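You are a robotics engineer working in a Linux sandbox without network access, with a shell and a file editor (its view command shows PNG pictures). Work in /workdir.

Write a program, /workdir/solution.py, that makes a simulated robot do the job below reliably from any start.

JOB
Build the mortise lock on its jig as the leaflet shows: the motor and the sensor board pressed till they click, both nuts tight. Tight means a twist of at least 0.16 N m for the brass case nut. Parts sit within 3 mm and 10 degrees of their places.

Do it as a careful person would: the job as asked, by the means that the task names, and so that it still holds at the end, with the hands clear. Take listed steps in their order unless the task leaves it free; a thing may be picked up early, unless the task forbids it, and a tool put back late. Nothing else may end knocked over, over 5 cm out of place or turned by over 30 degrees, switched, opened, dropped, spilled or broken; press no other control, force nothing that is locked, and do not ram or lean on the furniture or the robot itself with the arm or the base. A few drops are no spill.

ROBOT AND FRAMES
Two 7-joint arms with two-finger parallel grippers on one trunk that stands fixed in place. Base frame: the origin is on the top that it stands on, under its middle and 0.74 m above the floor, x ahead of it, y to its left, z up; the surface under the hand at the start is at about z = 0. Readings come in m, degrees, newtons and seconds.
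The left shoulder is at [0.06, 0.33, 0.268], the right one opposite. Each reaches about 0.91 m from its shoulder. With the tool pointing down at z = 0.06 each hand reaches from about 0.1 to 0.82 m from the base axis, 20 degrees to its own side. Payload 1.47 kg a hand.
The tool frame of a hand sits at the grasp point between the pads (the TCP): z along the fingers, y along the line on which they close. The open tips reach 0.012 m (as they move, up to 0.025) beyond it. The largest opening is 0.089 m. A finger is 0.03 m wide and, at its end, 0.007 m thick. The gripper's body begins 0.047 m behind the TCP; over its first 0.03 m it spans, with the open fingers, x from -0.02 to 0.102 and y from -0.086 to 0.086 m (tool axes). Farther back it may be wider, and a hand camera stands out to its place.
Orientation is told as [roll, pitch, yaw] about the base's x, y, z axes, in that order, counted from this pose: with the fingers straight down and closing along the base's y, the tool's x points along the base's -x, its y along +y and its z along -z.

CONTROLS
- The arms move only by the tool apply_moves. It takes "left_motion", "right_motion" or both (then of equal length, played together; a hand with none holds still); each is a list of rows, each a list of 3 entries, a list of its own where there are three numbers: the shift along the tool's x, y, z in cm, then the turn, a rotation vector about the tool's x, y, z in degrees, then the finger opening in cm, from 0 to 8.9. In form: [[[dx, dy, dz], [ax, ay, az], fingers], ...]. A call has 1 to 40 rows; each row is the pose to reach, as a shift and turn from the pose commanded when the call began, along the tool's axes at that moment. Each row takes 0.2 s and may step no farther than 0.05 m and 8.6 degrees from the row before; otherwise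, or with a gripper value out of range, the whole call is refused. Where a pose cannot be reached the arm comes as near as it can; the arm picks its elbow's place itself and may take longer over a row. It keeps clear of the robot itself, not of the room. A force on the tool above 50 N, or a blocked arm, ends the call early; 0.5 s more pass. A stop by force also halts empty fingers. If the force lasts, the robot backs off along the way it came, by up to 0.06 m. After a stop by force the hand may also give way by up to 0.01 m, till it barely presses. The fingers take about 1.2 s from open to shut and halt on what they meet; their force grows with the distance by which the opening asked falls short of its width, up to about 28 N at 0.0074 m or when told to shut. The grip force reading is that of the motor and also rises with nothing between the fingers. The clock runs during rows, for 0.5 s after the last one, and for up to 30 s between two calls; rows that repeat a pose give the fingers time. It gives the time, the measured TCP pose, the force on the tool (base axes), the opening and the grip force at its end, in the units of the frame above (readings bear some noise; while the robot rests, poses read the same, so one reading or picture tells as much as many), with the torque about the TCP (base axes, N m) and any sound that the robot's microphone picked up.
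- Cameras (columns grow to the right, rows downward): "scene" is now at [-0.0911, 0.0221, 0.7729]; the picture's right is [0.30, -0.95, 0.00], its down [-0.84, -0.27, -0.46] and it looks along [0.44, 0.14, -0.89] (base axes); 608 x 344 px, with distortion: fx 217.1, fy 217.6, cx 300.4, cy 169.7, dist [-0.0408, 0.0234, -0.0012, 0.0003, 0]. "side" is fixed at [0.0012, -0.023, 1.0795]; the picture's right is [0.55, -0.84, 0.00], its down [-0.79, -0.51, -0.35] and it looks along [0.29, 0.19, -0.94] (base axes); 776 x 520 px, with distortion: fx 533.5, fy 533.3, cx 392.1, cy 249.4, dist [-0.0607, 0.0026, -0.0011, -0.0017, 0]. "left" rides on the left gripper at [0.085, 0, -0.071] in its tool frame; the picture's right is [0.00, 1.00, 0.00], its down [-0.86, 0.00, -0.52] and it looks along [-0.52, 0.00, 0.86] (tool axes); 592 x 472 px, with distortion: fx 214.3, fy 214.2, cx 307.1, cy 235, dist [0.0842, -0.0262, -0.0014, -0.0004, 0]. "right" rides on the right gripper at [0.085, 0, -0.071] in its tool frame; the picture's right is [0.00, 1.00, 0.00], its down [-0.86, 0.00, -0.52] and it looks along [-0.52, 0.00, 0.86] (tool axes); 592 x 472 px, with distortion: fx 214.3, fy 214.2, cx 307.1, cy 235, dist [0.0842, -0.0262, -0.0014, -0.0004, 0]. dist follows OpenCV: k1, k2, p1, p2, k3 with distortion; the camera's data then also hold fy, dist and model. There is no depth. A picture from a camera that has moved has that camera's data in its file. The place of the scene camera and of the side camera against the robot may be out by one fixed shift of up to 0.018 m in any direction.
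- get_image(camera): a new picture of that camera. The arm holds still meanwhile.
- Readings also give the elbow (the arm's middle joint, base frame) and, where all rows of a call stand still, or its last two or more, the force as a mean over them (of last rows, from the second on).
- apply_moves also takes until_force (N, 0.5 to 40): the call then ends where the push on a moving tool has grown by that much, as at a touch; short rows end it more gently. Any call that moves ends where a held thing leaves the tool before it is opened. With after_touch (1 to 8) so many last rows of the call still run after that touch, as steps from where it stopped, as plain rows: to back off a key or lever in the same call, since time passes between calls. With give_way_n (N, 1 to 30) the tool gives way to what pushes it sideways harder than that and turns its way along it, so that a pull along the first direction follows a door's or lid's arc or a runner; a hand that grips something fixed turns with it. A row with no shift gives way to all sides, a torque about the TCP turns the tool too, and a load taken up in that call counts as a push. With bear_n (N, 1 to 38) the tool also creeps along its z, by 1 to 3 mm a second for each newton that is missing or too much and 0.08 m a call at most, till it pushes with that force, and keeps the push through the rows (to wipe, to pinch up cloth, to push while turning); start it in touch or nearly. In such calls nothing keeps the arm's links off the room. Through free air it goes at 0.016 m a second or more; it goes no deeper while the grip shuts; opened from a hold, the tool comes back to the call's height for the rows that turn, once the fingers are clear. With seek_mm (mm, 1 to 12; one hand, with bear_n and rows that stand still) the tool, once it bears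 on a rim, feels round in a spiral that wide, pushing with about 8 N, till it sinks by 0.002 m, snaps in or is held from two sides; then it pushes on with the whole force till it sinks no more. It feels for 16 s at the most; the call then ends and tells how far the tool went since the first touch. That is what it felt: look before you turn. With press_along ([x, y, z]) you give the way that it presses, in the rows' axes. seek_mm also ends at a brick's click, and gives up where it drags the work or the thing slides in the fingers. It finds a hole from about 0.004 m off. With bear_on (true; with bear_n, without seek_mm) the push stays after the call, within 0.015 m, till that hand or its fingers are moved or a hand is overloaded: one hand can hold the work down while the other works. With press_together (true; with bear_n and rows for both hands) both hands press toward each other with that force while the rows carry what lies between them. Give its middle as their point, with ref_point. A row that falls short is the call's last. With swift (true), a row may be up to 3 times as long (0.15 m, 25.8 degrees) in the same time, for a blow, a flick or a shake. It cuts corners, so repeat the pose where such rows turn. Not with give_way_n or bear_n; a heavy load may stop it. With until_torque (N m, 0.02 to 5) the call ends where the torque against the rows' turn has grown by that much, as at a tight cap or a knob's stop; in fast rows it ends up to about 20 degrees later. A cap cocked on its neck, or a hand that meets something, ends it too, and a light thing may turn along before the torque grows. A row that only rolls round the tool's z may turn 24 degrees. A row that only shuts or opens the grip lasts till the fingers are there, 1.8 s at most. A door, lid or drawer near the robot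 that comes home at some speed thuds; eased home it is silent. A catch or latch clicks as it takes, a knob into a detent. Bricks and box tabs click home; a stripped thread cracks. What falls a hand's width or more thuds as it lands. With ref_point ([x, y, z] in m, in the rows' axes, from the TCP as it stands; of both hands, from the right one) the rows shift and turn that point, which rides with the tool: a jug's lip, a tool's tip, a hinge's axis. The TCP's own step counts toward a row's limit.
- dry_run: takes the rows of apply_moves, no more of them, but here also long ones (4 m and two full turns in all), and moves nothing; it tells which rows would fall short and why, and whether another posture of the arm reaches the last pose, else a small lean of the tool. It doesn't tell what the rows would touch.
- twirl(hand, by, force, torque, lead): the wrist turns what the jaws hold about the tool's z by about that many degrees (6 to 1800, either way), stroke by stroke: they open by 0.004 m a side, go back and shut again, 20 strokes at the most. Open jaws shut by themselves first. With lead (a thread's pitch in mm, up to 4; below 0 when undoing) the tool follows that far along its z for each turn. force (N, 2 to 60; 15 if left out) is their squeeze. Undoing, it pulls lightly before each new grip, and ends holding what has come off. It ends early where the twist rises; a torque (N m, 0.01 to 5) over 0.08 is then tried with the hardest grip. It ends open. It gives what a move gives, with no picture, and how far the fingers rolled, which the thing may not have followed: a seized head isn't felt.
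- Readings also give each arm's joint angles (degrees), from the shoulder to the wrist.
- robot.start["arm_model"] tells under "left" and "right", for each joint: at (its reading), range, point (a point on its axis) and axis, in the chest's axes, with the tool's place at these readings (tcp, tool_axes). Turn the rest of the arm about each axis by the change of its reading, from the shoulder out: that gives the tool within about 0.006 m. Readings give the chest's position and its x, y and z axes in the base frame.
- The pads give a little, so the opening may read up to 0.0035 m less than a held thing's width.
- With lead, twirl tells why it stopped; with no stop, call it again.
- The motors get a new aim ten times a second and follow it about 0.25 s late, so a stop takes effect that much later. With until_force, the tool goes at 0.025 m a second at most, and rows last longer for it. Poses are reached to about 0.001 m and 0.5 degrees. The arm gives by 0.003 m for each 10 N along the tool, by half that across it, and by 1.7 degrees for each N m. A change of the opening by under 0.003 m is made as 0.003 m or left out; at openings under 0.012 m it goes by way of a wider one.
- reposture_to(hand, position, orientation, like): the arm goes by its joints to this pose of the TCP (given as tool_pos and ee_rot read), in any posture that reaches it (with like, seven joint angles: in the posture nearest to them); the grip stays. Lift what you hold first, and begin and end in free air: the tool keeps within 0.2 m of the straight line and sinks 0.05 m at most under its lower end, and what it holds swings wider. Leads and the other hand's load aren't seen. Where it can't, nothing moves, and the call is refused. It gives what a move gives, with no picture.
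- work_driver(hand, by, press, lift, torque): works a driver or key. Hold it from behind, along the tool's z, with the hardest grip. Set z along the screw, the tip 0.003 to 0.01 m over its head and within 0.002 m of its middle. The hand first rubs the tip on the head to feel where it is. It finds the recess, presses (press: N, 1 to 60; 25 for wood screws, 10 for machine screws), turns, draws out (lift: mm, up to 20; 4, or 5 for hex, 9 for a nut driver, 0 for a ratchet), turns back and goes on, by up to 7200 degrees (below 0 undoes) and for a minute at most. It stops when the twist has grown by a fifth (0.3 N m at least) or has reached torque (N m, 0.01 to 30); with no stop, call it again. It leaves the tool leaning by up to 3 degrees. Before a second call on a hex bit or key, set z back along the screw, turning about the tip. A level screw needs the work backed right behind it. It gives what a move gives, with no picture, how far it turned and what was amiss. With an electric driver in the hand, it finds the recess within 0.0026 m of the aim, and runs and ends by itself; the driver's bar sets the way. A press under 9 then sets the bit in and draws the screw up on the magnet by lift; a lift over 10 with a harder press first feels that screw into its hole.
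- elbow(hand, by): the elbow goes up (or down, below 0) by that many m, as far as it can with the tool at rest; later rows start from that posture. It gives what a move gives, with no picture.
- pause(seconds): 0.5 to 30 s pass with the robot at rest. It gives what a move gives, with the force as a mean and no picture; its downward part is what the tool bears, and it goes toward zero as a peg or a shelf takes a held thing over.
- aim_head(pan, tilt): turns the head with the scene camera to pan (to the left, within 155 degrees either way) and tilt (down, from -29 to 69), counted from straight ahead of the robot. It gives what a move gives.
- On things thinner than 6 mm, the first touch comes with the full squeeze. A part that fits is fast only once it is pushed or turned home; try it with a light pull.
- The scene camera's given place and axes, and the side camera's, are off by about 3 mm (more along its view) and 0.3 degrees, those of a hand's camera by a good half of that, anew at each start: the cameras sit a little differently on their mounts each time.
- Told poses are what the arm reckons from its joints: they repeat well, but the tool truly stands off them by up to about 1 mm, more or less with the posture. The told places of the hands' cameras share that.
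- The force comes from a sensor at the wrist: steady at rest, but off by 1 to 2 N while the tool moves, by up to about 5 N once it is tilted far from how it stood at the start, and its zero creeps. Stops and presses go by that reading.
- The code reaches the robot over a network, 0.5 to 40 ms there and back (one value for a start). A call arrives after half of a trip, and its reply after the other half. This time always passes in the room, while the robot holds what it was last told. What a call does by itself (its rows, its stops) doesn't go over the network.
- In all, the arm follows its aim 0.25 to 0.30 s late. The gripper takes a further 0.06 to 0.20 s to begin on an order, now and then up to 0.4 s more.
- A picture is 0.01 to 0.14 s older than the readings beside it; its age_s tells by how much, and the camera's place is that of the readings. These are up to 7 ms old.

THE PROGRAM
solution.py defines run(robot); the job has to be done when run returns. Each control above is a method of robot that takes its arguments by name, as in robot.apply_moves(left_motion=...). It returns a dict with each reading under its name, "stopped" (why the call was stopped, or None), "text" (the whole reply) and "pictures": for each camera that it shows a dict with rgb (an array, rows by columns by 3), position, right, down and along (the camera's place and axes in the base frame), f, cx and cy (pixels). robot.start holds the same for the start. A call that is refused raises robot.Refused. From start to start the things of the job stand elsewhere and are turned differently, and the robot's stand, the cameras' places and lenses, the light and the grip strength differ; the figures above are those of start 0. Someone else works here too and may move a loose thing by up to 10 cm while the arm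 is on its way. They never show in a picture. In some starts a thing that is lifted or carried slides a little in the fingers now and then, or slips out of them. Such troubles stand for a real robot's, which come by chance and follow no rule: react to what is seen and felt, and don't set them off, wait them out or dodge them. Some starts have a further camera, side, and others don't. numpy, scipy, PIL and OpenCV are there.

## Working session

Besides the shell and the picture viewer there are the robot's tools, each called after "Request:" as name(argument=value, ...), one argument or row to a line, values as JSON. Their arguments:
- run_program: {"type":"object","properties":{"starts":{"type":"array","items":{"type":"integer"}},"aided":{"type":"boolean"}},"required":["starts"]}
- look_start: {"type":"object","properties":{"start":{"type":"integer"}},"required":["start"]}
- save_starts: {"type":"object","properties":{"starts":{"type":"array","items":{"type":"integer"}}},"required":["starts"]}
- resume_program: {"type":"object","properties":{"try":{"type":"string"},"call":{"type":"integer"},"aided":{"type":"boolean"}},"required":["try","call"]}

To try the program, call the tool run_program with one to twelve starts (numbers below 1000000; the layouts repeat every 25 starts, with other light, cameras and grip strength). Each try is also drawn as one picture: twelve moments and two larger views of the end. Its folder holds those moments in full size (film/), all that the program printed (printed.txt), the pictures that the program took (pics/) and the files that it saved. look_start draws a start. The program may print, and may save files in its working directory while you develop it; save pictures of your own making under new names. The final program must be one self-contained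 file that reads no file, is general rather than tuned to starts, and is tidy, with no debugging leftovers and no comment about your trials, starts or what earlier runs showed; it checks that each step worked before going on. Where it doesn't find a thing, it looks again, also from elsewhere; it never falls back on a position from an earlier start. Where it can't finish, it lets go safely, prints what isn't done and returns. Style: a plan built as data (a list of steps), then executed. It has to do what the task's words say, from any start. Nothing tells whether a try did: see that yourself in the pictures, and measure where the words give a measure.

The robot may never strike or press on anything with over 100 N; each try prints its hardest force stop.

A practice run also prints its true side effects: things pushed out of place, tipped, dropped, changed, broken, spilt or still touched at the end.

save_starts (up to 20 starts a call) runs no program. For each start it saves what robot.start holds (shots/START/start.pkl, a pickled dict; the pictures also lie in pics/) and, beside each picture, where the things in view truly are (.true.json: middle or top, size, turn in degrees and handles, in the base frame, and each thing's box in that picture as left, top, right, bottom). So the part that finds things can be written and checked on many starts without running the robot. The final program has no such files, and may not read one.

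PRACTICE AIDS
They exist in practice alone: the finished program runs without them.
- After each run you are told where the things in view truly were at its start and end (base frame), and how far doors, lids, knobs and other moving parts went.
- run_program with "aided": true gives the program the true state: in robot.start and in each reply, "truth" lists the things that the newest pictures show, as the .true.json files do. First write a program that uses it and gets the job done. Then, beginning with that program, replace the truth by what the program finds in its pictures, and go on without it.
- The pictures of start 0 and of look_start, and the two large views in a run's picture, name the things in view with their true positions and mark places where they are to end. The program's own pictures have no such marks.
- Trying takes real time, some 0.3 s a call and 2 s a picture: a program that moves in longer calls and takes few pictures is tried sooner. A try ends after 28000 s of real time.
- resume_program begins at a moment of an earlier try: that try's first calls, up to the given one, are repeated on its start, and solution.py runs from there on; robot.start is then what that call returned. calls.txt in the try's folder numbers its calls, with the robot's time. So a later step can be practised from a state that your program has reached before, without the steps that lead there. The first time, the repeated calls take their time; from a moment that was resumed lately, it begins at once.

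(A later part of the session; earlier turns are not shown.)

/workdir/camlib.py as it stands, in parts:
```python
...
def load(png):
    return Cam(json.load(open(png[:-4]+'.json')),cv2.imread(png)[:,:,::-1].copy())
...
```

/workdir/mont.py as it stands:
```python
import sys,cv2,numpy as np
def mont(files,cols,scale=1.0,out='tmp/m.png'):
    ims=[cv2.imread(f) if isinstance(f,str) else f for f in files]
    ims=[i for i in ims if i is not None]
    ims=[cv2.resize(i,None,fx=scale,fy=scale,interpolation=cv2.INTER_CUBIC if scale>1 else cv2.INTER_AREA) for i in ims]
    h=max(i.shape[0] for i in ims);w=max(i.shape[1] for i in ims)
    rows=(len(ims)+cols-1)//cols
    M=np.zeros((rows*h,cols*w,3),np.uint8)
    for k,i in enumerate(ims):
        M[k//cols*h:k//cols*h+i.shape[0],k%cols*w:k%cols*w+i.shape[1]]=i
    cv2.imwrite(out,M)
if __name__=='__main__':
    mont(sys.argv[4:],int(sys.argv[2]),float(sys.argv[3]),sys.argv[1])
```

View /workdir/tmp/m.png

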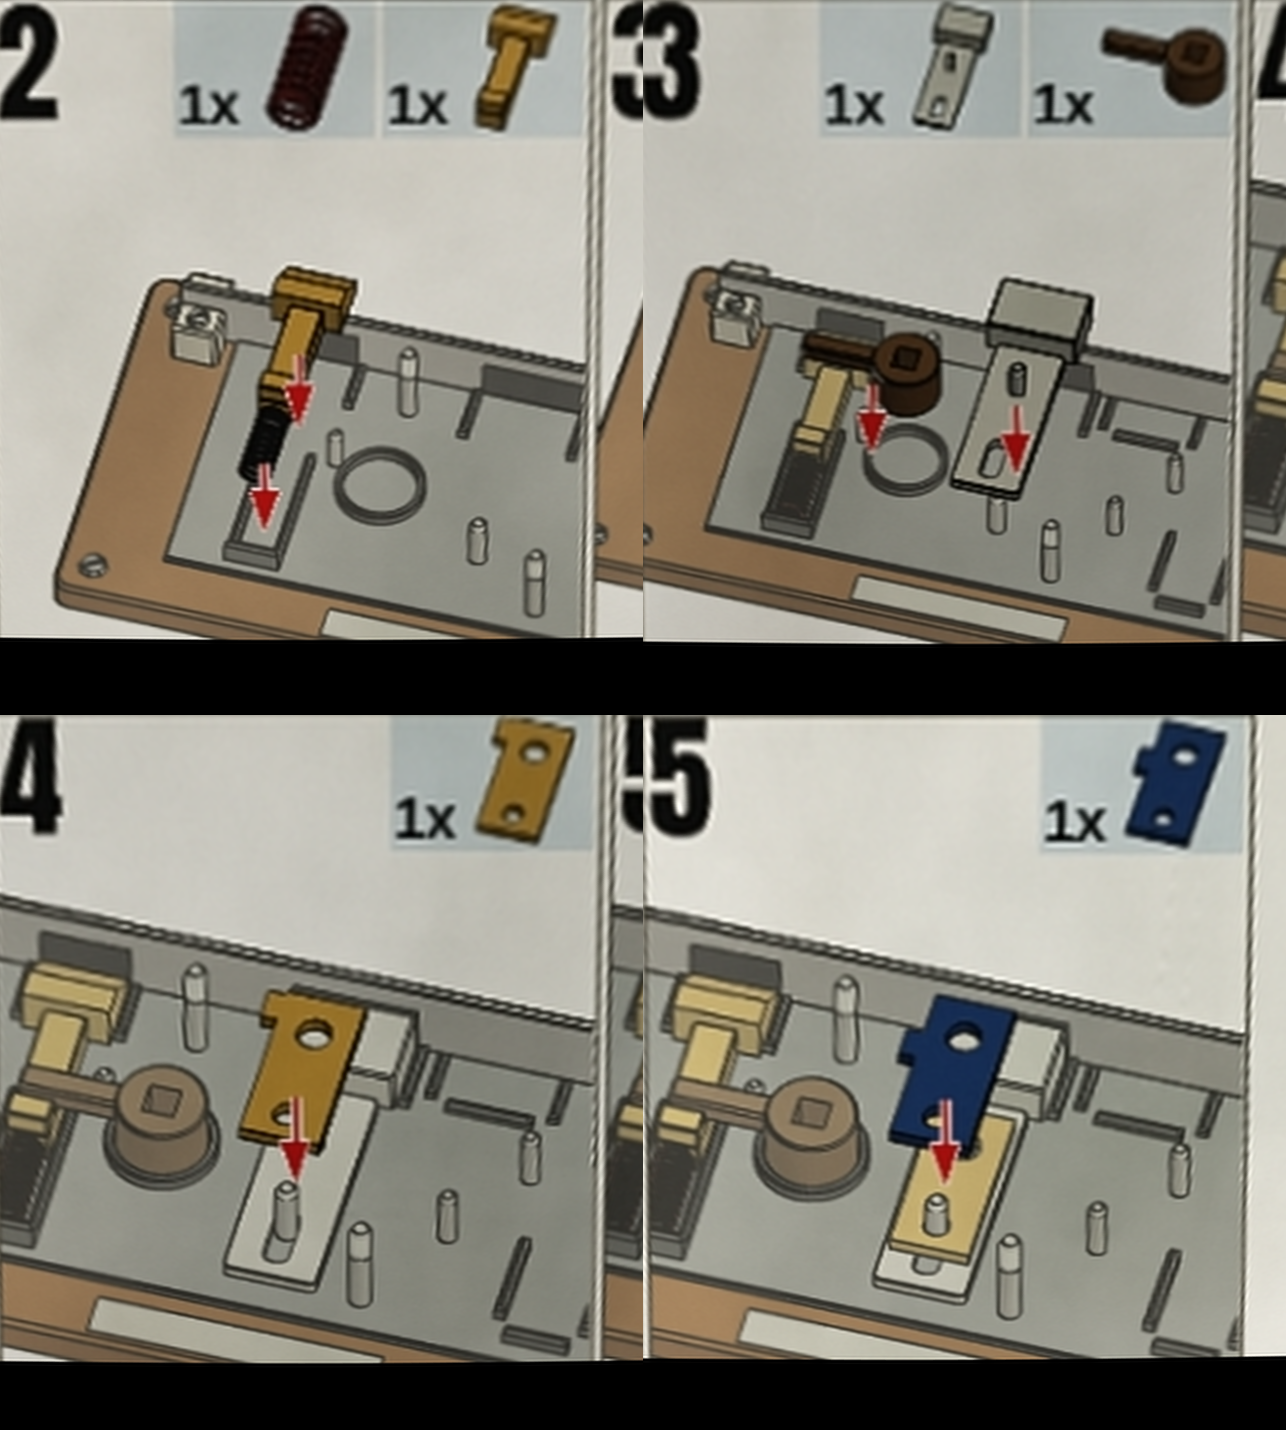

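View /workdir/tmp/m2.png

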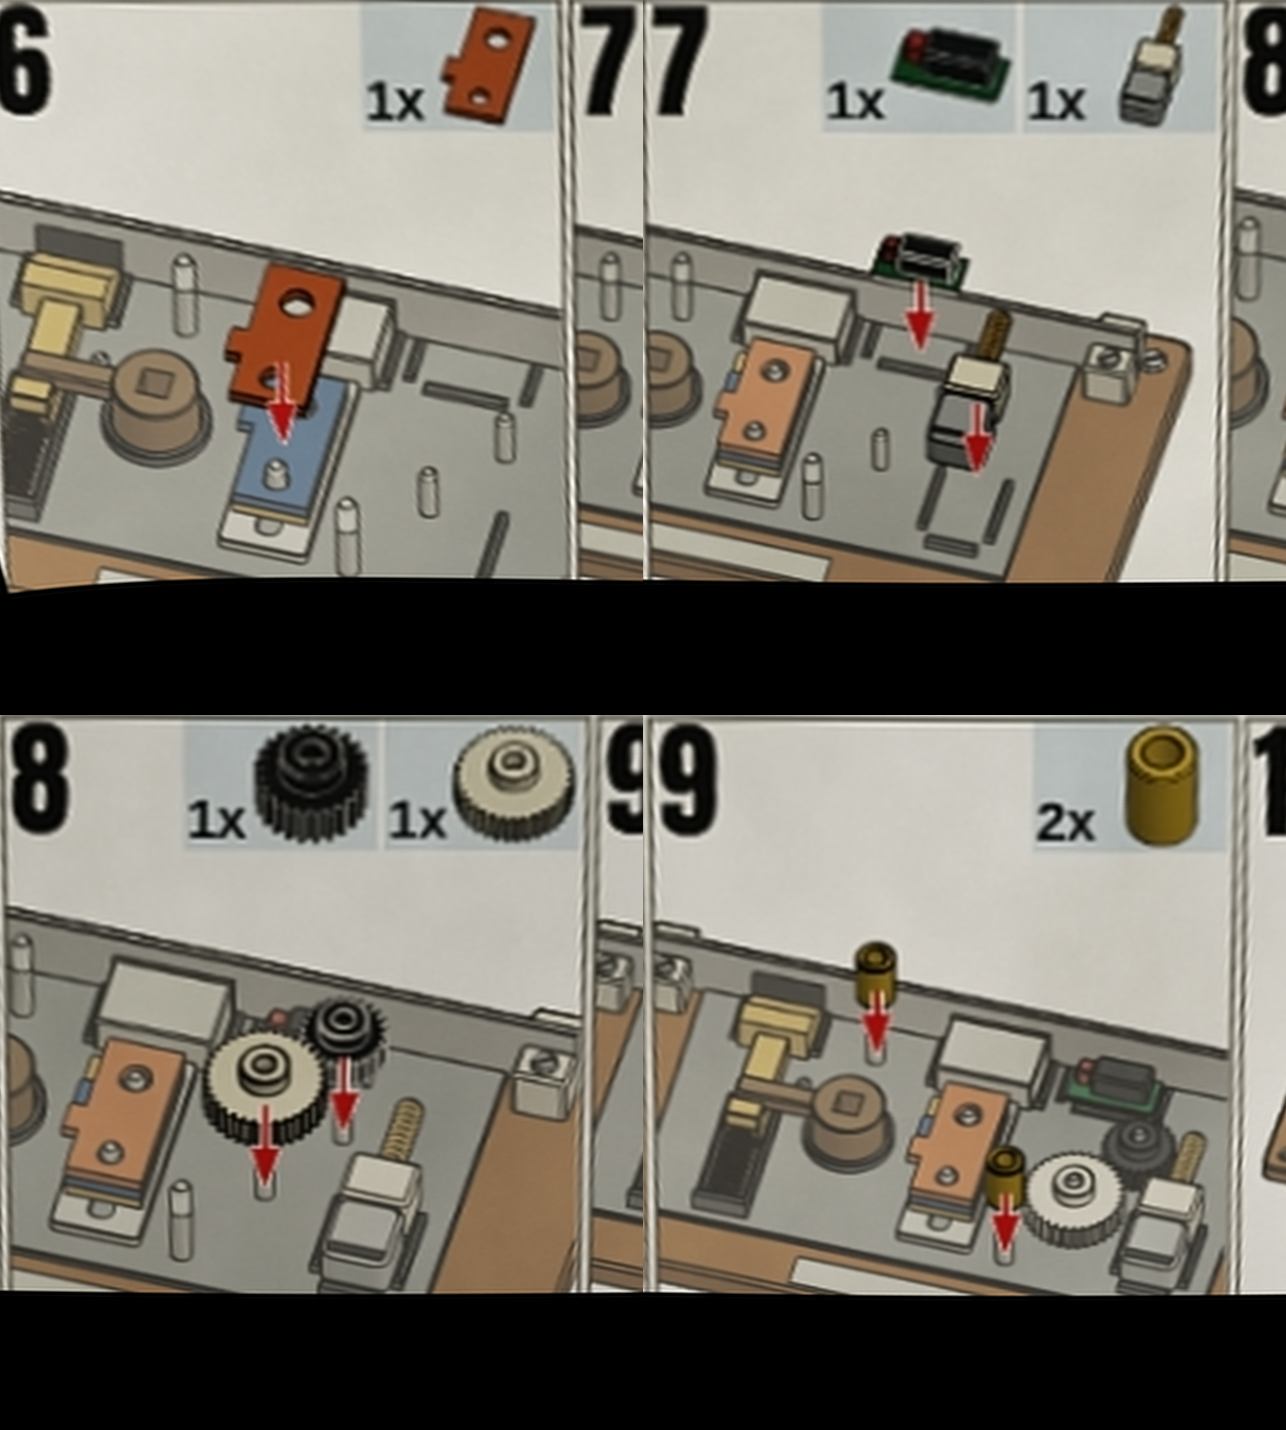

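View /workdir/tmp/m3.png

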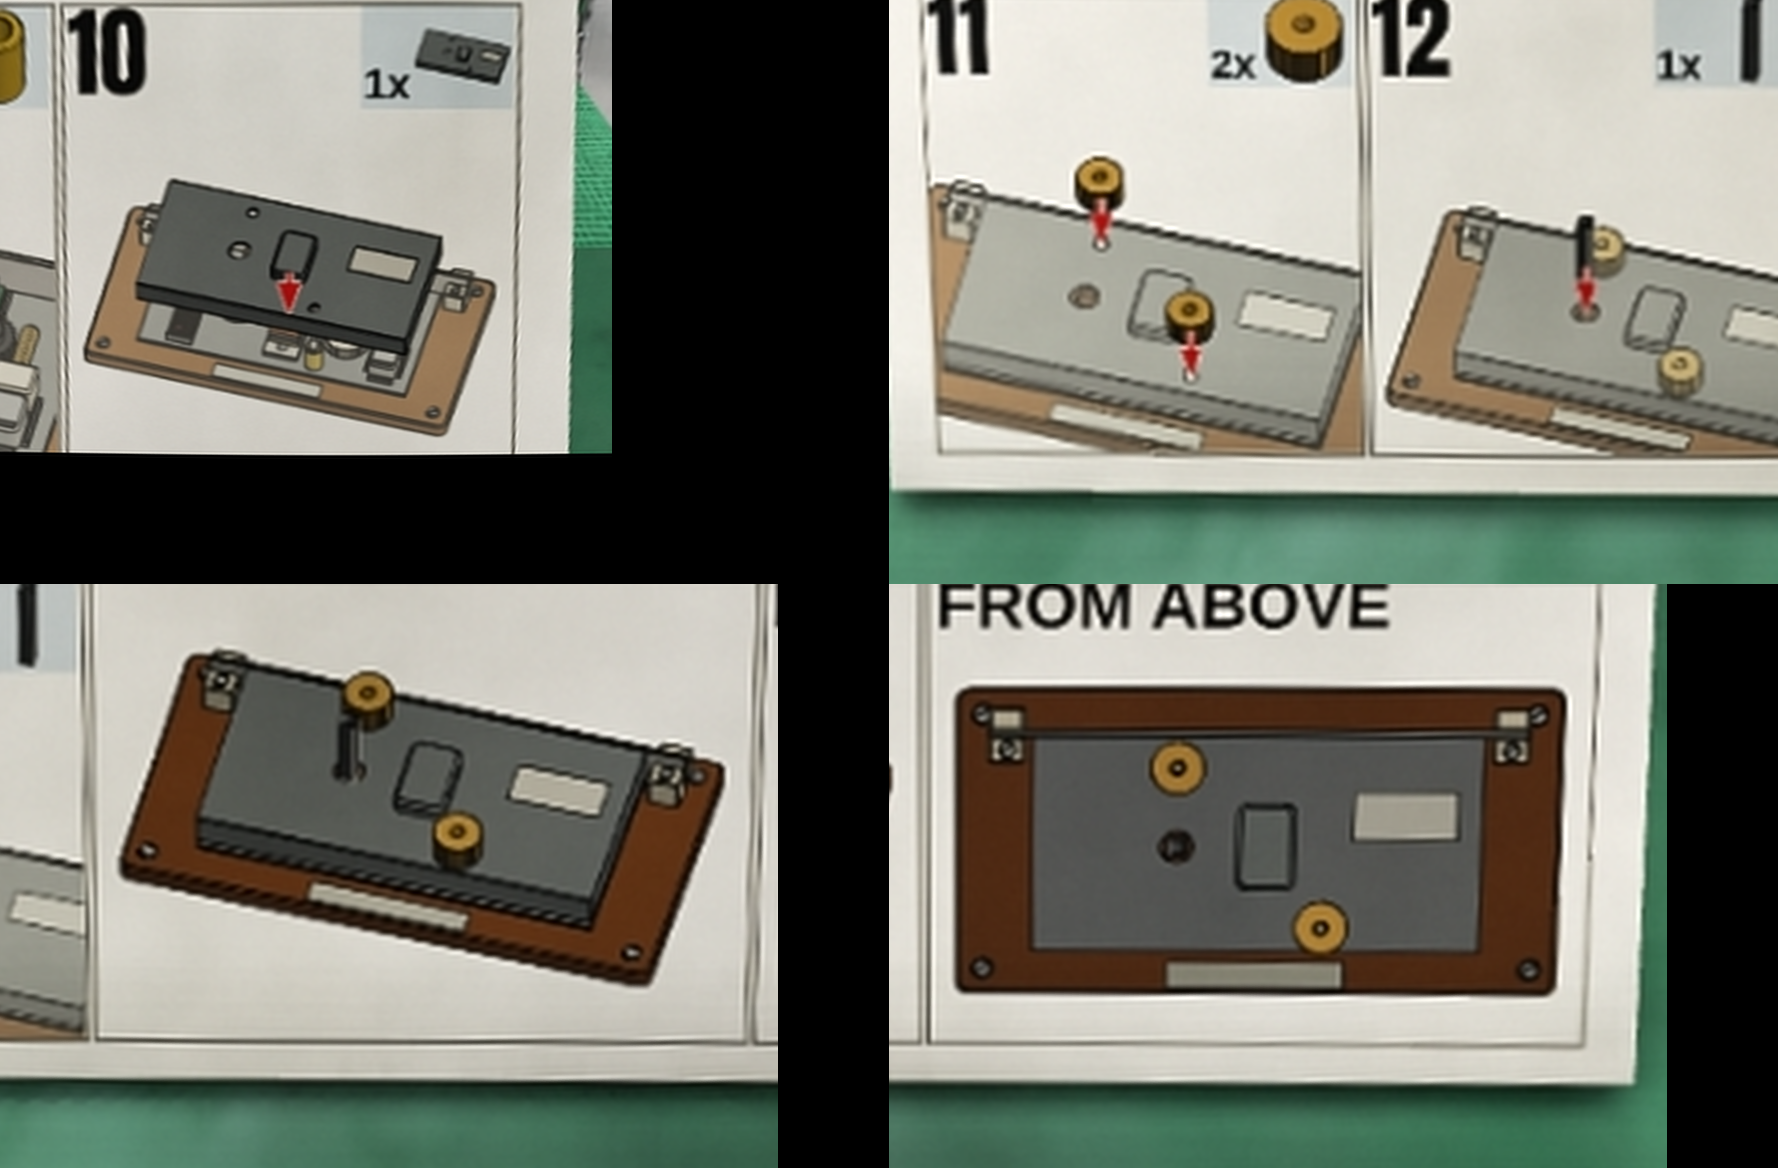

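```bash
cd /workdir; python3 - <<'E'
import cv2,glob
from mont import mont
fs=sorted(glob.glob('runs/002_start0/pics/0*_right.png'))[18:]
mont(fs,3,1.0,'tmp/m.png')
ims=[cv2.rotate(cv2.imread(f'shots/{s}/pics/000_right.png'),cv2.ROTATE_180) for s in range(12)]
mont(ims,4,0.8,'tmp/m2.png')
E
```

```text
(no output)
```

View /workdir/tmp/m.png

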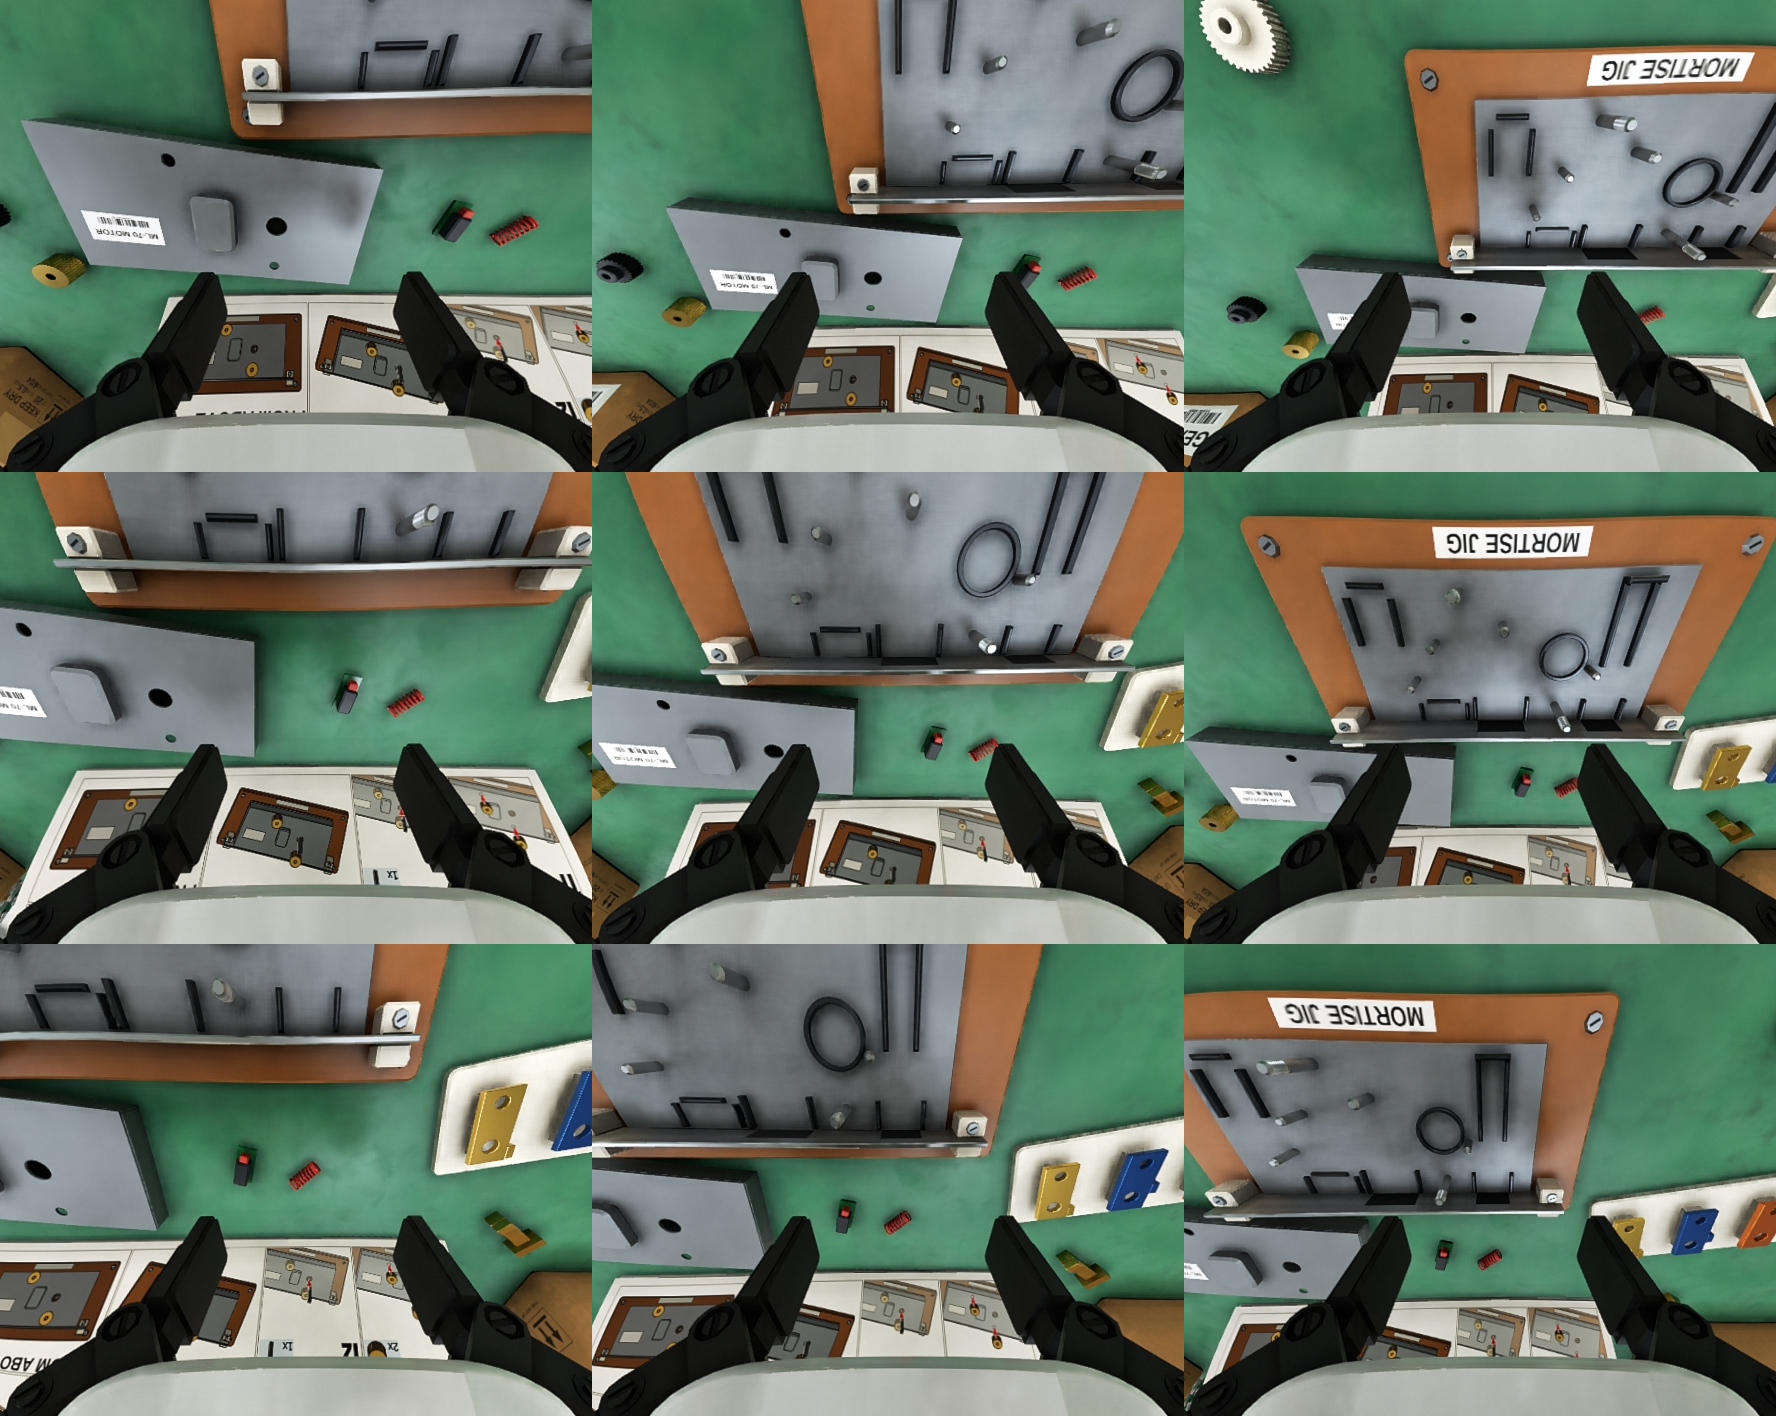

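View /workdir/tmp/m2.png

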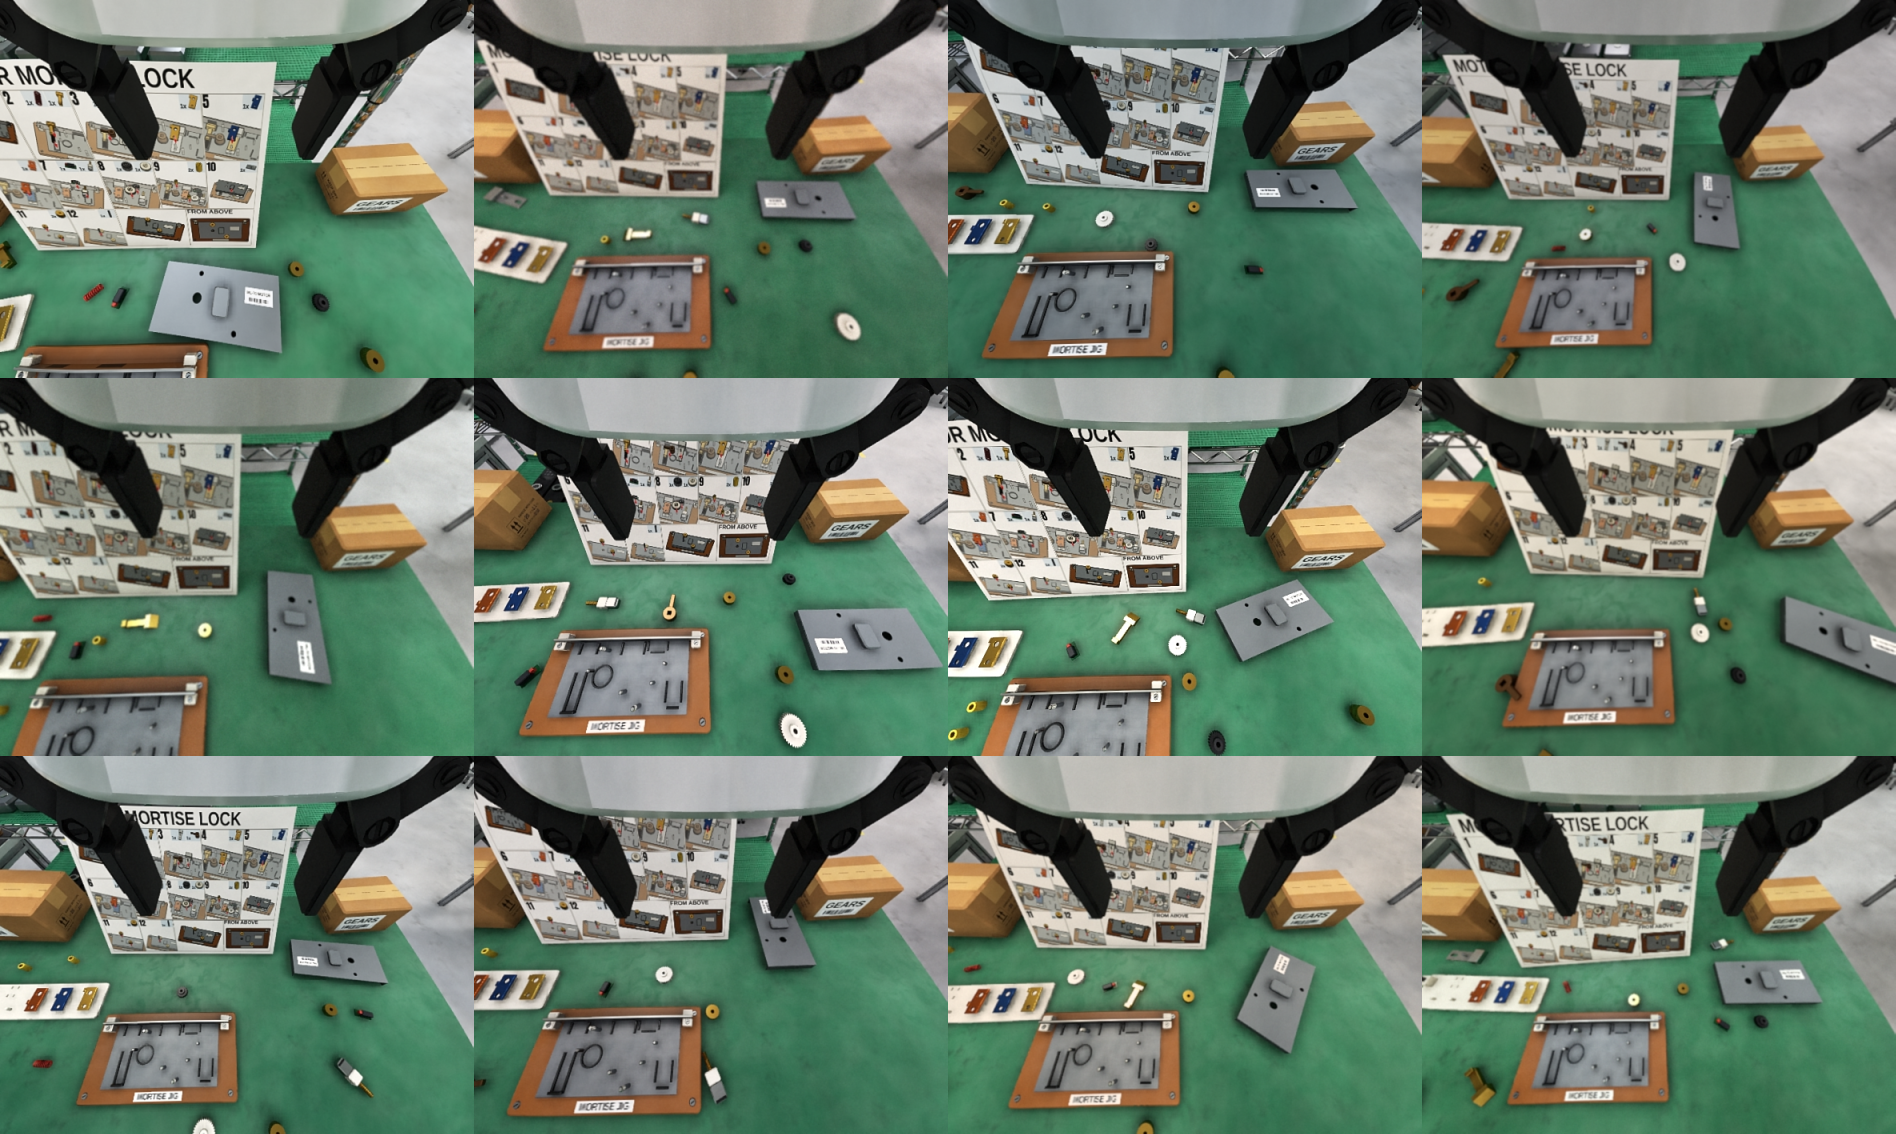

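```bash
cd /workdir; python3 - <<'E'
import json,pickle,collections,numpy as np
D=collections.defaultdict(list)
for s in range(12):
    seen={}
    for t in json.load(open(f'shots/{s}/pics/000_scene.true.json'))['things']:
        D[t['name']].append((s,*t['centre'],t['yaw'],t['tilt']))
    d=pickle.load(open(f'shots/{s}/start.pkl','rb'))
    print(s,d['left_tool_pos'],d['left_ee_rot'],d['right_tool_pos'],d['right_ee_rot'],d['chest position'],list(d['pictures']),[ (p['rgb'].shape[:2],p['f']) for k,p in d['pictures'].items() if k in('left','right')], d['left_joint angles'],d['right_joint angles'])
for k,v in D.items():
    print(k); print('   ',' '.join(f'{a[0]}:({a[1]:.2f},{a[2]:.2f},{a[3]*1000:.0f},{a[4]:.0f}{"" if a[5]==0 else " T%d"%a[5]})' for a in v))
E
```

```text
0 [0.4334, 0.4721, 0.3038] [0.0, 0.0, -0.2] [0.5163, 0.0064, 0.2952] [0.0, 0.0, 0.0] [0.0001, -0.0, 0.268] ['scene', 'right', 'left', 'side'] [((472, 592), 214.3), ((472, 592), 214.3)] [-27.5, -15.6, 5.8, 120.5, 1.6, 75.0, 157.5] [19.6, 18.9, 20.9, 82.9, -6.8, 79.4, -139.3]
1 [0.3748, 0.5022, 0.3366] [0.0, 0.0, -0.1] [0.3879, 0.0501, 0.322] [0.0, 0.1, 0.0] [0.0001, -0.0001, 0.268] ['scene', 'right', 'left', 'side'] [((472, 592), 214.3), ((472, 592), 214.3)] [-49.9, -24.5, 16.8, 121.7, 7.0, 81.9, 144.4] [44.6, 4.5, 4.8, 96.1, -0.3, 79.4, -130.5]
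2 [0.3689, 0.5239, 0.3631] [0.0, 0.0, 0.0] [0.39, 0.0298, 0.2826] [0.0, 0.1, -0.1] [0.0001, -0.0001, 0.2681] ['scene', 'right', 'left', 'side'] [((472, 592), 214.3), ((472, 592), 214.3)] [-54.6, -22.8, 17.6, 116.0, 6.7, 85.9, 141.2] [42.9, 2.0, 4.7, 105.6, -0.1, 72.5, -132.3]
3 [0.3416, 0.5271, 0.3631] [-0.1, 0.0, -0.1] [0.3896, 0.0373, 0.3514] [0.0, -0.1, -0.1] [0.0001, 0.0, 0.2679] ['scene', 'right', 'left', 'side'] [((472, 592), 214.3), ((472, 592), 214.3)] [-53.9, -26.6, 14.1, 119.3, 6.3, 86.7, 138.3] [44.0, 3.1, 4.3, 93.0, -0.3, 83.8, -131.7]
4 [0.3902, 0.439, 0.316] [0.0, 0.0, -0.1] [0.4632, 0.0012, 0.2916] [0.0, -0.1, 0.0] [-0.0001, 0.0001, 0.268] ['scene', 'right', 'left', 'side'] [((472, 592), 214.3), ((472, 592), 214.3)] [-44.6, -27.8, 20.7, 126.9, 9.6, 79.5, 152.1] [29.8, 8.5, 10.5, 96.4, -1.6, 75.3, -139.4]
5 [0.3586, 0.5307, 0.3628] [0.0, 0.0, -0.1] [0.3885, 0.0496, 0.278] [0.0, 0.0, 0.0] [0.0001, -0.0001, 0.268] ['scene', 'right', 'left', 'side'] [((472, 592), 214.3), ((472, 592), 214.3)] [-42.5, -22.7, 6.7, 116.9, 2.6, 85.7, 143.4] [44.6, 4.7, 4.7, 103.1, -0.4, 72.2, -130.6]
6 [0.369, 0.4565, 0.363] [0.0, 0.0, 0.0] [0.4618, 0.0275, 0.2992] [0.0, 0.0, 0.0] [-0.0001, -0.0001, 0.2681] ['scene', 'right', 'left', 'side'] [((472, 592), 214.3), ((472, 592), 214.3)] [-43.9, -28.9, 15.8, 120.6, 7.6, 87.3, 149.7] [33.6, 11.8, 9.1, 90.8, -1.9, 77.5, -137.1]
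7 [0.352, 0.5353, 0.363] [0.0, 0.0, -0.1] [0.3846, 0.0747, 0.3105] [0.0, -0.2, 0.0] [0.0002, -0.0, 0.268] ['scene', 'right', 'left', 'side'] [((472, 592), 214.3), ((472, 592), 214.3)] [-47.3, -23.4, 9.4, 117.3, 3.8, 85.9, 141.0] [46.6, 7.7, 5.2, 94.1, -0.9, 78.1, -128.1]
8 [0.4023, 0.4981, 0.2635] [0.0, 0.0, -0.1] [0.3877, 0.0503, 0.3377] [0.0, 0.0, 0.0] [0.0, 0.0001, 0.2681] ['scene', 'right', 'left', 'side'] [((472, 592), 214.3), ((472, 592), 214.3)] [-67.4, -23.0, 35.8, 129.2, 14.0, 70.4, 141.4] [44.3, 4.7, 5.3, 93.4, -0.5, 81.9, -130.4]
9 [0.3646, 0.4691, 0.3408] [0.0, 0.0, 0.0] [0.3902, 0.0342, 0.2746] [0.0, 0.0, -0.1] [0.0, 0.0001, 0.2679] ['scene', 'right', 'left', 'side'] [((472, 592), 214.3), ((472, 592), 214.3)] [-40.0, -28.6, 11.6, 124.6, 5.6, 83.5, 149.6] [43.3, 2.8, 4.7, 106.0, -0.2, 71.3, -132.0]
10 [0.3351, 0.5129, 0.3627] [0.0, 0.0, 0.0] [0.3895, 0.0401, 0.3125] [-0.1, 0.1, -0.1] [-0.0, 0.0, 0.268] ['scene', 'right', 'left', 'side'] [((472, 592), 214.3), ((472, 592), 214.3)] [-54.4, -29.4, 15.1, 121.2, 7.4, 87.5, 138.5] [44.0, 3.2, 4.4, 99.2, -0.3, 77.7, -131.4]
11 [0.4149, 0.4416, 0.3229] [0.0, 0.0, 0.0] [0.3851, 0.0676, 0.3377] [0.0, 0.0, 0.0] [0.0001, 0.0, 0.2681] ['scene', 'right', 'left', 'side'] [((472, 592), 214.3), ((472, 592), 214.3)] [-31.3, -21.3, 11.4, 122.0, 4.2, 78.9, 158.5] [46.8, 7.0, 4.2, 90.5, -0.5, 82.5, -128.9]
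brass latch bolt
    0:(0.51,0.43,9,-37) 1:(0.42,0.20,9,-1) 2:(0.20,0.38,9,-11) 3:(0.20,0.28,9,59) 4:(0.47,0.17,9,-174) 5:(0.17,0.33,9,-138) 6:(0.45,0.13,9,-120) 7:(0.17,0.24,9,-114) 8:(0.33,0.54,9,-21) 9:(0.24,0.62,9,88) 10:(0.41,0.13,9,-113) 11:(0.26,0.36,9,138)
red bolt spring
    0:(0.44,0.24,6,-137) 1:(0.28,0.47,6,-143) 2:(0.23,0.55,6,117) 3:(0.40,0.25,6,-178) 4:(0.48,0.36,6,-175) 5:(0.18,0.27,6,168) 6:(0.50,0.61,6,66) 7:(0.15,0.33,6,-179) 8:(0.29,0.39,6,176) 9:(0.61,0.43,6,12) 10:(0.47,0.50,6,16) 11:(0.43,0.26,6,123)
bronze follower
    0:(0.25,0.52,10,-23) 1:(0.19,0.16,10,-75) 2:(0.50,0.47,10,89) 3:(0.32,0.40,10,125) 4:(0.37,0.65,10,-86) 5:(0.41,0.11,10,174) 6:(0.21,0.29,10,-114) 7:(0.28,0.31,10,57 T2) 8:(0.14,0.23,10,-6) 9:(0.27,0.38,10,102) 10:(0.32,0.50,10,-11) 11:(0.24,0.47,10,-176)
steel dead bolt
    0:(0.37,0.70,9,105) 1:(0.52,0.52,9,-18) 2:(0.31,0.66,9,143) 3:(0.27,0.60,9,-170) 4:(0.26,0.41,9,176) 5:(0.36,0.68,9,37) 6:(0.23,0.47,9,-132) 7:(0.41,0.65,9,-62) 8:(0.50,0.69,9,149) 9:(0.23,0.50,9,-3) 10:(0.19,0.48,9,0) 11:(0.52,0.53,9,174)
brass tumbler plate
    0:(0.40,0.36,18,-80) 1:(0.37,0.37,18,-101) 2:(0.41,0.35,18,-90) 3:(0.41,0.37,18,-93) 4:(0.41,0.35,18,-90) 5:(0.44,0.36,18,-87) 6:(0.41,0.35,18,-90) 7:(0.40,0.35,18,-87) 8:(0.41,0.35,18,-90) 9:(0.41,0.35,18,-90) 10:(0.40,0.34,18,-89) 11:(0.42,0.34,18,-93)
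blue tumbler plate
    0:(0.39,0.41,18,-80) 1:(0.38,0.42,18,-101) 2:(0.41,0.40,18,-90) 3:(0.41,0.42,18,-93) 4:(0.41,0.40,18,-90) 5:(0.43,0.41,18,-87) 6:(0.41,0.40,18,-90) 7:(0.39,0.41,18,-87) 8:(0.41,0.41,18,-90) 9:(0.41,0.40,18,-90) 10:(0.40,0.39,18,-89) 11:(0.42,0.39,18,-93)
copper tumbler plate
    0:(0.38,0.46,18,-80) 1:(0.39,0.47,18,-101) 2:(0.41,0.46,18,-90) 3:(0.42,0.47,18,-93) 4:(0.41,0.46,18,-90) 5:(0.43,0.46,18,-87) 6:(0.41,0.46,18,-90) 7:(0.39,0.46,18,-87) 8:(0.41,0.46,18,-90) 9:(0.41,0.46,18,-90) 10:(0.40,0.44,18,-89) 11:(0.42,0.44,18,-93)
large white gear
    0:(0.23,-0.04,8,-8) 1:(0.27,-0.20,8,164) 2:(0.44,0.18,8,-177) 3:(0.37,-0.02,8,58) 4:(0.21,0.02,8,51) 5:(0.24,-0.08,8,-86) 6:(0.42,0.02,8,78) 7:(0.37,-0.03,8,-2) 8:(0.20,0.09,8,83) 9:(0.44,0.11,8,2) 10:(0.45,0.27,8,49) 11:(0.12,0.04,8,-9)
small black gear
    0:(0.43,-0.15,8,179) 1:(0.40,-0.17,8,51) 2:(0.39,0.08,8,135) 3:(0.15,0.20,8,59) 4:(0.20,0.10,8,36) 5:(0.48,-0.15,8,45) 6:(0.29,-0.03,8,43) 7:(0.30,-0.08,8,-58) 8:(0.42,0.16,8,-108) 9:(0.16,0.01,8,-149) 10:(0.18,0.26,8,-141) 11:(0.36,-0.17,8,113)
yellow spacer sleeve
    0:(0.38,0.64,10,157) 0:(0.25,0.41,10,-5) 1:(0.19,0.49,10,151) 1:(0.41,0.26,10,-7) 2:(0.47,0.30,10,83) 2:(0.47,0.39,10,-52) 3:(0.49,0.19,10,-161) 3:(0.32,0.50,10,-171) 4:(0.34,0.35,10,-39) 4:(0.43,0.24,10,145) 5:(0.37,0.50,10,116) 5:(0.23,0.43,10,98) 6:(0.34,0.34,10,-160) 6:(0.30,0.35,10,89) 7:(0.23,0.54,10,73) 7:(0.48,0.45,10,103) 8:(0.50,0.43,10,-111) 8:(0.48,0.53,10,41) 9:(0.49,0.48,10,-17) 9:(0.34,0.45,10,-105) 10:(0.25,0.44,10,60) 10:(0.52,0.59,10,146) 11:(0.29,0.55,10,27) 11:(0.33,0.69,10,-45)
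mortise case cover
    0:(0.43,0.02,14,-97) 1:(0.51,-0.19,14,89) 2:(0.51,-0.24,14,90) 3:(0.50,-0.13,14,-8) 4:(0.47,-0.13,14,173) 5:(0.36,-0.24,14,92) 6:(0.48,-0.17,14,-69) 7:(0.36,-0.29,14,-112) 8:(0.50,-0.21,14,84) 9:(0.56,-0.15,14,3) 10:(0.41,-0.17,14,-34) 11:(0.44,-0.20,14,-88)
square handle bar
    0:(0.38,0.59,40,-80) 1:(0.43,0.59,40,-101) 2:(0.43,0.58,40,-90) 3:(0.44,0.60,40,-93) 4:(0.43,0.58,40,-90) 5:(0.44,0.58,40,-87) 6:(0.43,0.58,40,-90) 7:(0.40,0.58,40,-87) 8:(0.43,0.58,40,-90) 9:(0.43,0.58,40,-90) 10:(0.41,0.56,40,-89) 11:(0.45,0.56,40,-93)
brass case nut
    0:(0.47,-0.12,9,1) 0:(0.36,-0.20,9,-80) 1:(0.20,0.07,9,-56) 1:(0.39,-0.08,9,-87) 2:(0.21,-0.04,9,35) 2:(0.46,-0.01,9,88) 3:(0.17,-0.23,9,113) 3:(0.42,0.19,9,25) 4:(0.45,0.04,9,21) 4:(0.12,-0.06,9,-114) 5:(0.30,-0.09,9,-93) 5:(0.43,-0.01,9,-82) 6:(0.33,-0.26,9,2) 6:(0.37,0.00,9,-153) 7:(0.39,-0.08,9,-72) 7:(0.15,0.12,9,-54) 8:(0.20,-0.03,9,-79) 8:(0.38,-0.17,9,118) 9:(0.36,0.01,9,163) 9:(0.14,0.07,9,98) 10:(0.40,0.01,9,-115) 10:(0.21,0.09,9,-173) 11:(0.40,0.10,9,63) 11:(0.42,-0.01,9,98)
worm drive motor
    0:(0.15,-0.22,8,-175) 1:(0.46,0.07,8,-12) 2:(0.16,-0.16,8,162) 3:(0.17,0.09,8,-144) 4:(0.12,0.25,8,3) 5:(0.43,0.25,8,-1) 6:(0.48,-0.00,8,-20) 7:(0.43,-0.04,8,-84) 8:(0.27,-0.17,8,129) 9:(0.28,0.02,8,-65) 10:(0.14,0.07,8,5) 11:(0.55,-0.13,8,-163)
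```

```bash
cd /workdir; cat > base.py <<'E'
import numpy as np, pickle, time
from scipy.spatial.transform import Rotation as Rot
R0=np.diag([-1.,1,-1])
def RR(roll,pitch,yaw): return Rot.from_euler('xyz',[roll,pitch,yaw],degrees=True).as_matrix()@R0
LOG=[]
class Arm:
    def __init__(s,robot,side):
        s.r=robot;s.side=side;s.base=np.array([0.06,0.33 if side=='left' else -0.33]);s.take(robot.start);s.sync();s.open=8.9
    def take(s,d):
        s.d=d
        s.mp=np.array(d[s.side+'_tool_pos']);s.mR=RR(*d[s.side+'_ee_rot']);s.q=np.array(d[s.side+'_joint angles'])
        s.F=np.array(d[s.side+'_ft_force']); s.w=d[s.side+'_opening']
        return d
    def az(s,p): return np.degrees(np.arctan2(p[1]-s.base[1],p[0]-s.base[0]))
    def sync(s):
        s.p=s.mp.copy();s.R=s.mR.copy()
        y=s.d[s.side+'_ee_rot'][2]
        g=s.az(s.p)-180+(s.q[6] if s.side=='left' else -s.q[6])
        s.yaw=y+360*round((g-y)/360)
    def unwrap(s,p,yaw):
        a=s.az(p); return a-360+(yaw-a)%360
    def ok(s,p,yaw,m=14):
        return m<(yaw-s.az(p))%360<360-m
    def rows(s,poses,hold=0,**kw):
        while poses:
            part,poses=poses[:40-hold],poses[40-hold:]
            rows=[[(s.R.T@(p-s.p)*100).tolist(),Rot.from_matrix(s.R.T@R).as_rotvec(degrees=True).tolist(),s.open] for p,R in part]
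            if not poses: rows+=[rows[-1]]*hold
            d=s.take(s.r.apply_moves(**{s.side+'_motion':rows},**kw))
            s.p,s.R=part[-1]
            err=np.linalg.norm(s.mp-s.p);ae=np.degrees(Rot.from_matrix(s.R.T@s.mR).magnitude())
            if d['stopped'] or err>0.004 or ae>2:
                print('STOP',d['stopped'],'err',round(err,4),round(ae,1),s.mp,s.q);s.sync();return False
        return True
    def go(s,p=None,yaw=None,open=None,step=0.04,astep=8.3,hold=0,tilt=(0,0),**kw):
        p=s.p if p is None else np.array(p,float);yaw=s.yaw if yaw is None else s.unwrap(p,yaw)
        if open is not None:s.open=open
        t0=np.array(s.d[s.side+'_ee_rot'][:2]); t0[abs(t0)<1]=0
        r0,r1=np.linalg.norm(s.p[:2]-s.base),np.linalg.norm(p[:2]-s.base);a0,a1=np.radians(s.az(s.p)),np.radians(s.az(p))
        L=np.linalg.norm([r1-r0,max(r0,r1)*(a1-a0),p[2]-s.p[2]])
        n=max(1,int(np.ceil(max(L/step,(abs(yaw-s.yaw)+np.abs(np.array(tilt)-t0).sum())/astep))))
        poses=[]
        for i in range(1,n+1):
            t=i/n;r=r0+(r1-r0)*t;a=a0+(a1-a0)*t
            q=np.r_[s.base+r*np.array([np.cos(a),np.sin(a)]),s.p[2]+(p[2]-s.p[2])*t] if L>0.1 else s.p+(p-s.p)*t
            poses.append((q,RR(*(t0+(np.array(tilt)-t0)*t),s.yaw+(yaw-s.yaw)*t)))
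        good=s.rows(poses,hold,**kw)
        if good:s.yaw=yaw
        return good
    def pic(s,tag=''):
        d=s.r.get_image(camera=s.side);c=dict(d['pictures'][s.side])
        c.update(side=s.side,tag=tag,p=s.mp,R=s.mR,cp=s.p,cR=s.R,q=s.q,w=s.w,truth=d.get('truth'))
        LOG.append(c);return c
def save(name='log.pkl'): pickle.dump(LOG,open(name,'wb'))
E
cat base.py > solution.py; cat >> solution.py <<'E'
def ring(A,tag,c,z,yaws,back=0.02,top=2):
    c=np.array(c[:2])
    V=[]
    for i,y in enumerate(yaws):
        u=np.array([np.cos(np.radians(y)),np.sin(np.radians(y))])
        V.append((c+u*back,y))
        if top and i%max(1,len(yaws)//top)==0: V.append((c+u*0.085,y))
    V=[(p,y) for p,y in V if A.ok(p,y) and np.linalg.norm(p-A.base)>0.16]
    V.sort(key=lambda v:A.unwrap(*v))
    if abs(A.unwrap(*V[0])-A.yaw)>abs(A.unwrap(*V[-1])-A.yaw):V=V[::-1]
    A.go([*A.p[:2],0.14]);A.go([*V[0][0],0.14],V[0][1])
    for p,y in V:
        A.go([*p,z],y,hold=2);A.pic(tag)
    A.go([*A.p[:2],0.14])
def run(robot):
    A=Arm(robot,'right');L=Arm(robot,'left')
    print(robot.start['truth'])
    Y=[0,45,90,135,180,225,270,315]
    L.go([0.3,0.6,0.3],0);A.go([0.35,0.0,0.28],0)
    ring(A,'jig',[0.31,0.163],0.075,Y,0.04,0)
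    ring(A,'jig',[0.31,0.11],0.06,Y,0.04,0)
    ring(A,'jig',[0.31,0.21],0.06,Y,0.04,0)
    ring(A,'board',[0.437,0.19],0.055,[0,45,90,135,225,270,315],0.0,0)
    ring(A,'cover',[0.427,0.021],0.075,[0,40,90,130,230,270,315],0.0,0)
    ring(A,'wgear',[0.228,-0.042],0.04,Y)
    ring(A,'bgear',[0.427,-0.151],0.05,[0,45,90,135,225,270,315],0.0,0)
    ring(A,'nut',[0.36,-0.202],0.04,Y)
    ring(A,'motor',[0.147,-0.217],0.04,Y)
    A.go([0.3,-0.3,0.25],-90)
    ring(L,'jig',[0.31,0.163],0.075,Y,0.04,0)
    ring(L,'follower',[0.248,0.515],0.045,Y,0.0,0)
    ring(L,'sleeve',[0.249,0.409],0.045,Y,0.0,0)
    ring(L,'tumbler',[0.393,0.40],0.05,[0,45,90,135,225,270,315],0.0,0)
    ring(L,'dead',[0.369,0.72],0.05,[0,45,90,135,180,225,270,315],0.0,0)
    ring(L,'bar',[0.379,0.586],0.10,Y,0.01,0)
    ring(L,'latch',[0.495,0.427],0.05,[-30,30,60,-60],0.0,0)
    save()
E
```

```text
(no output)
```

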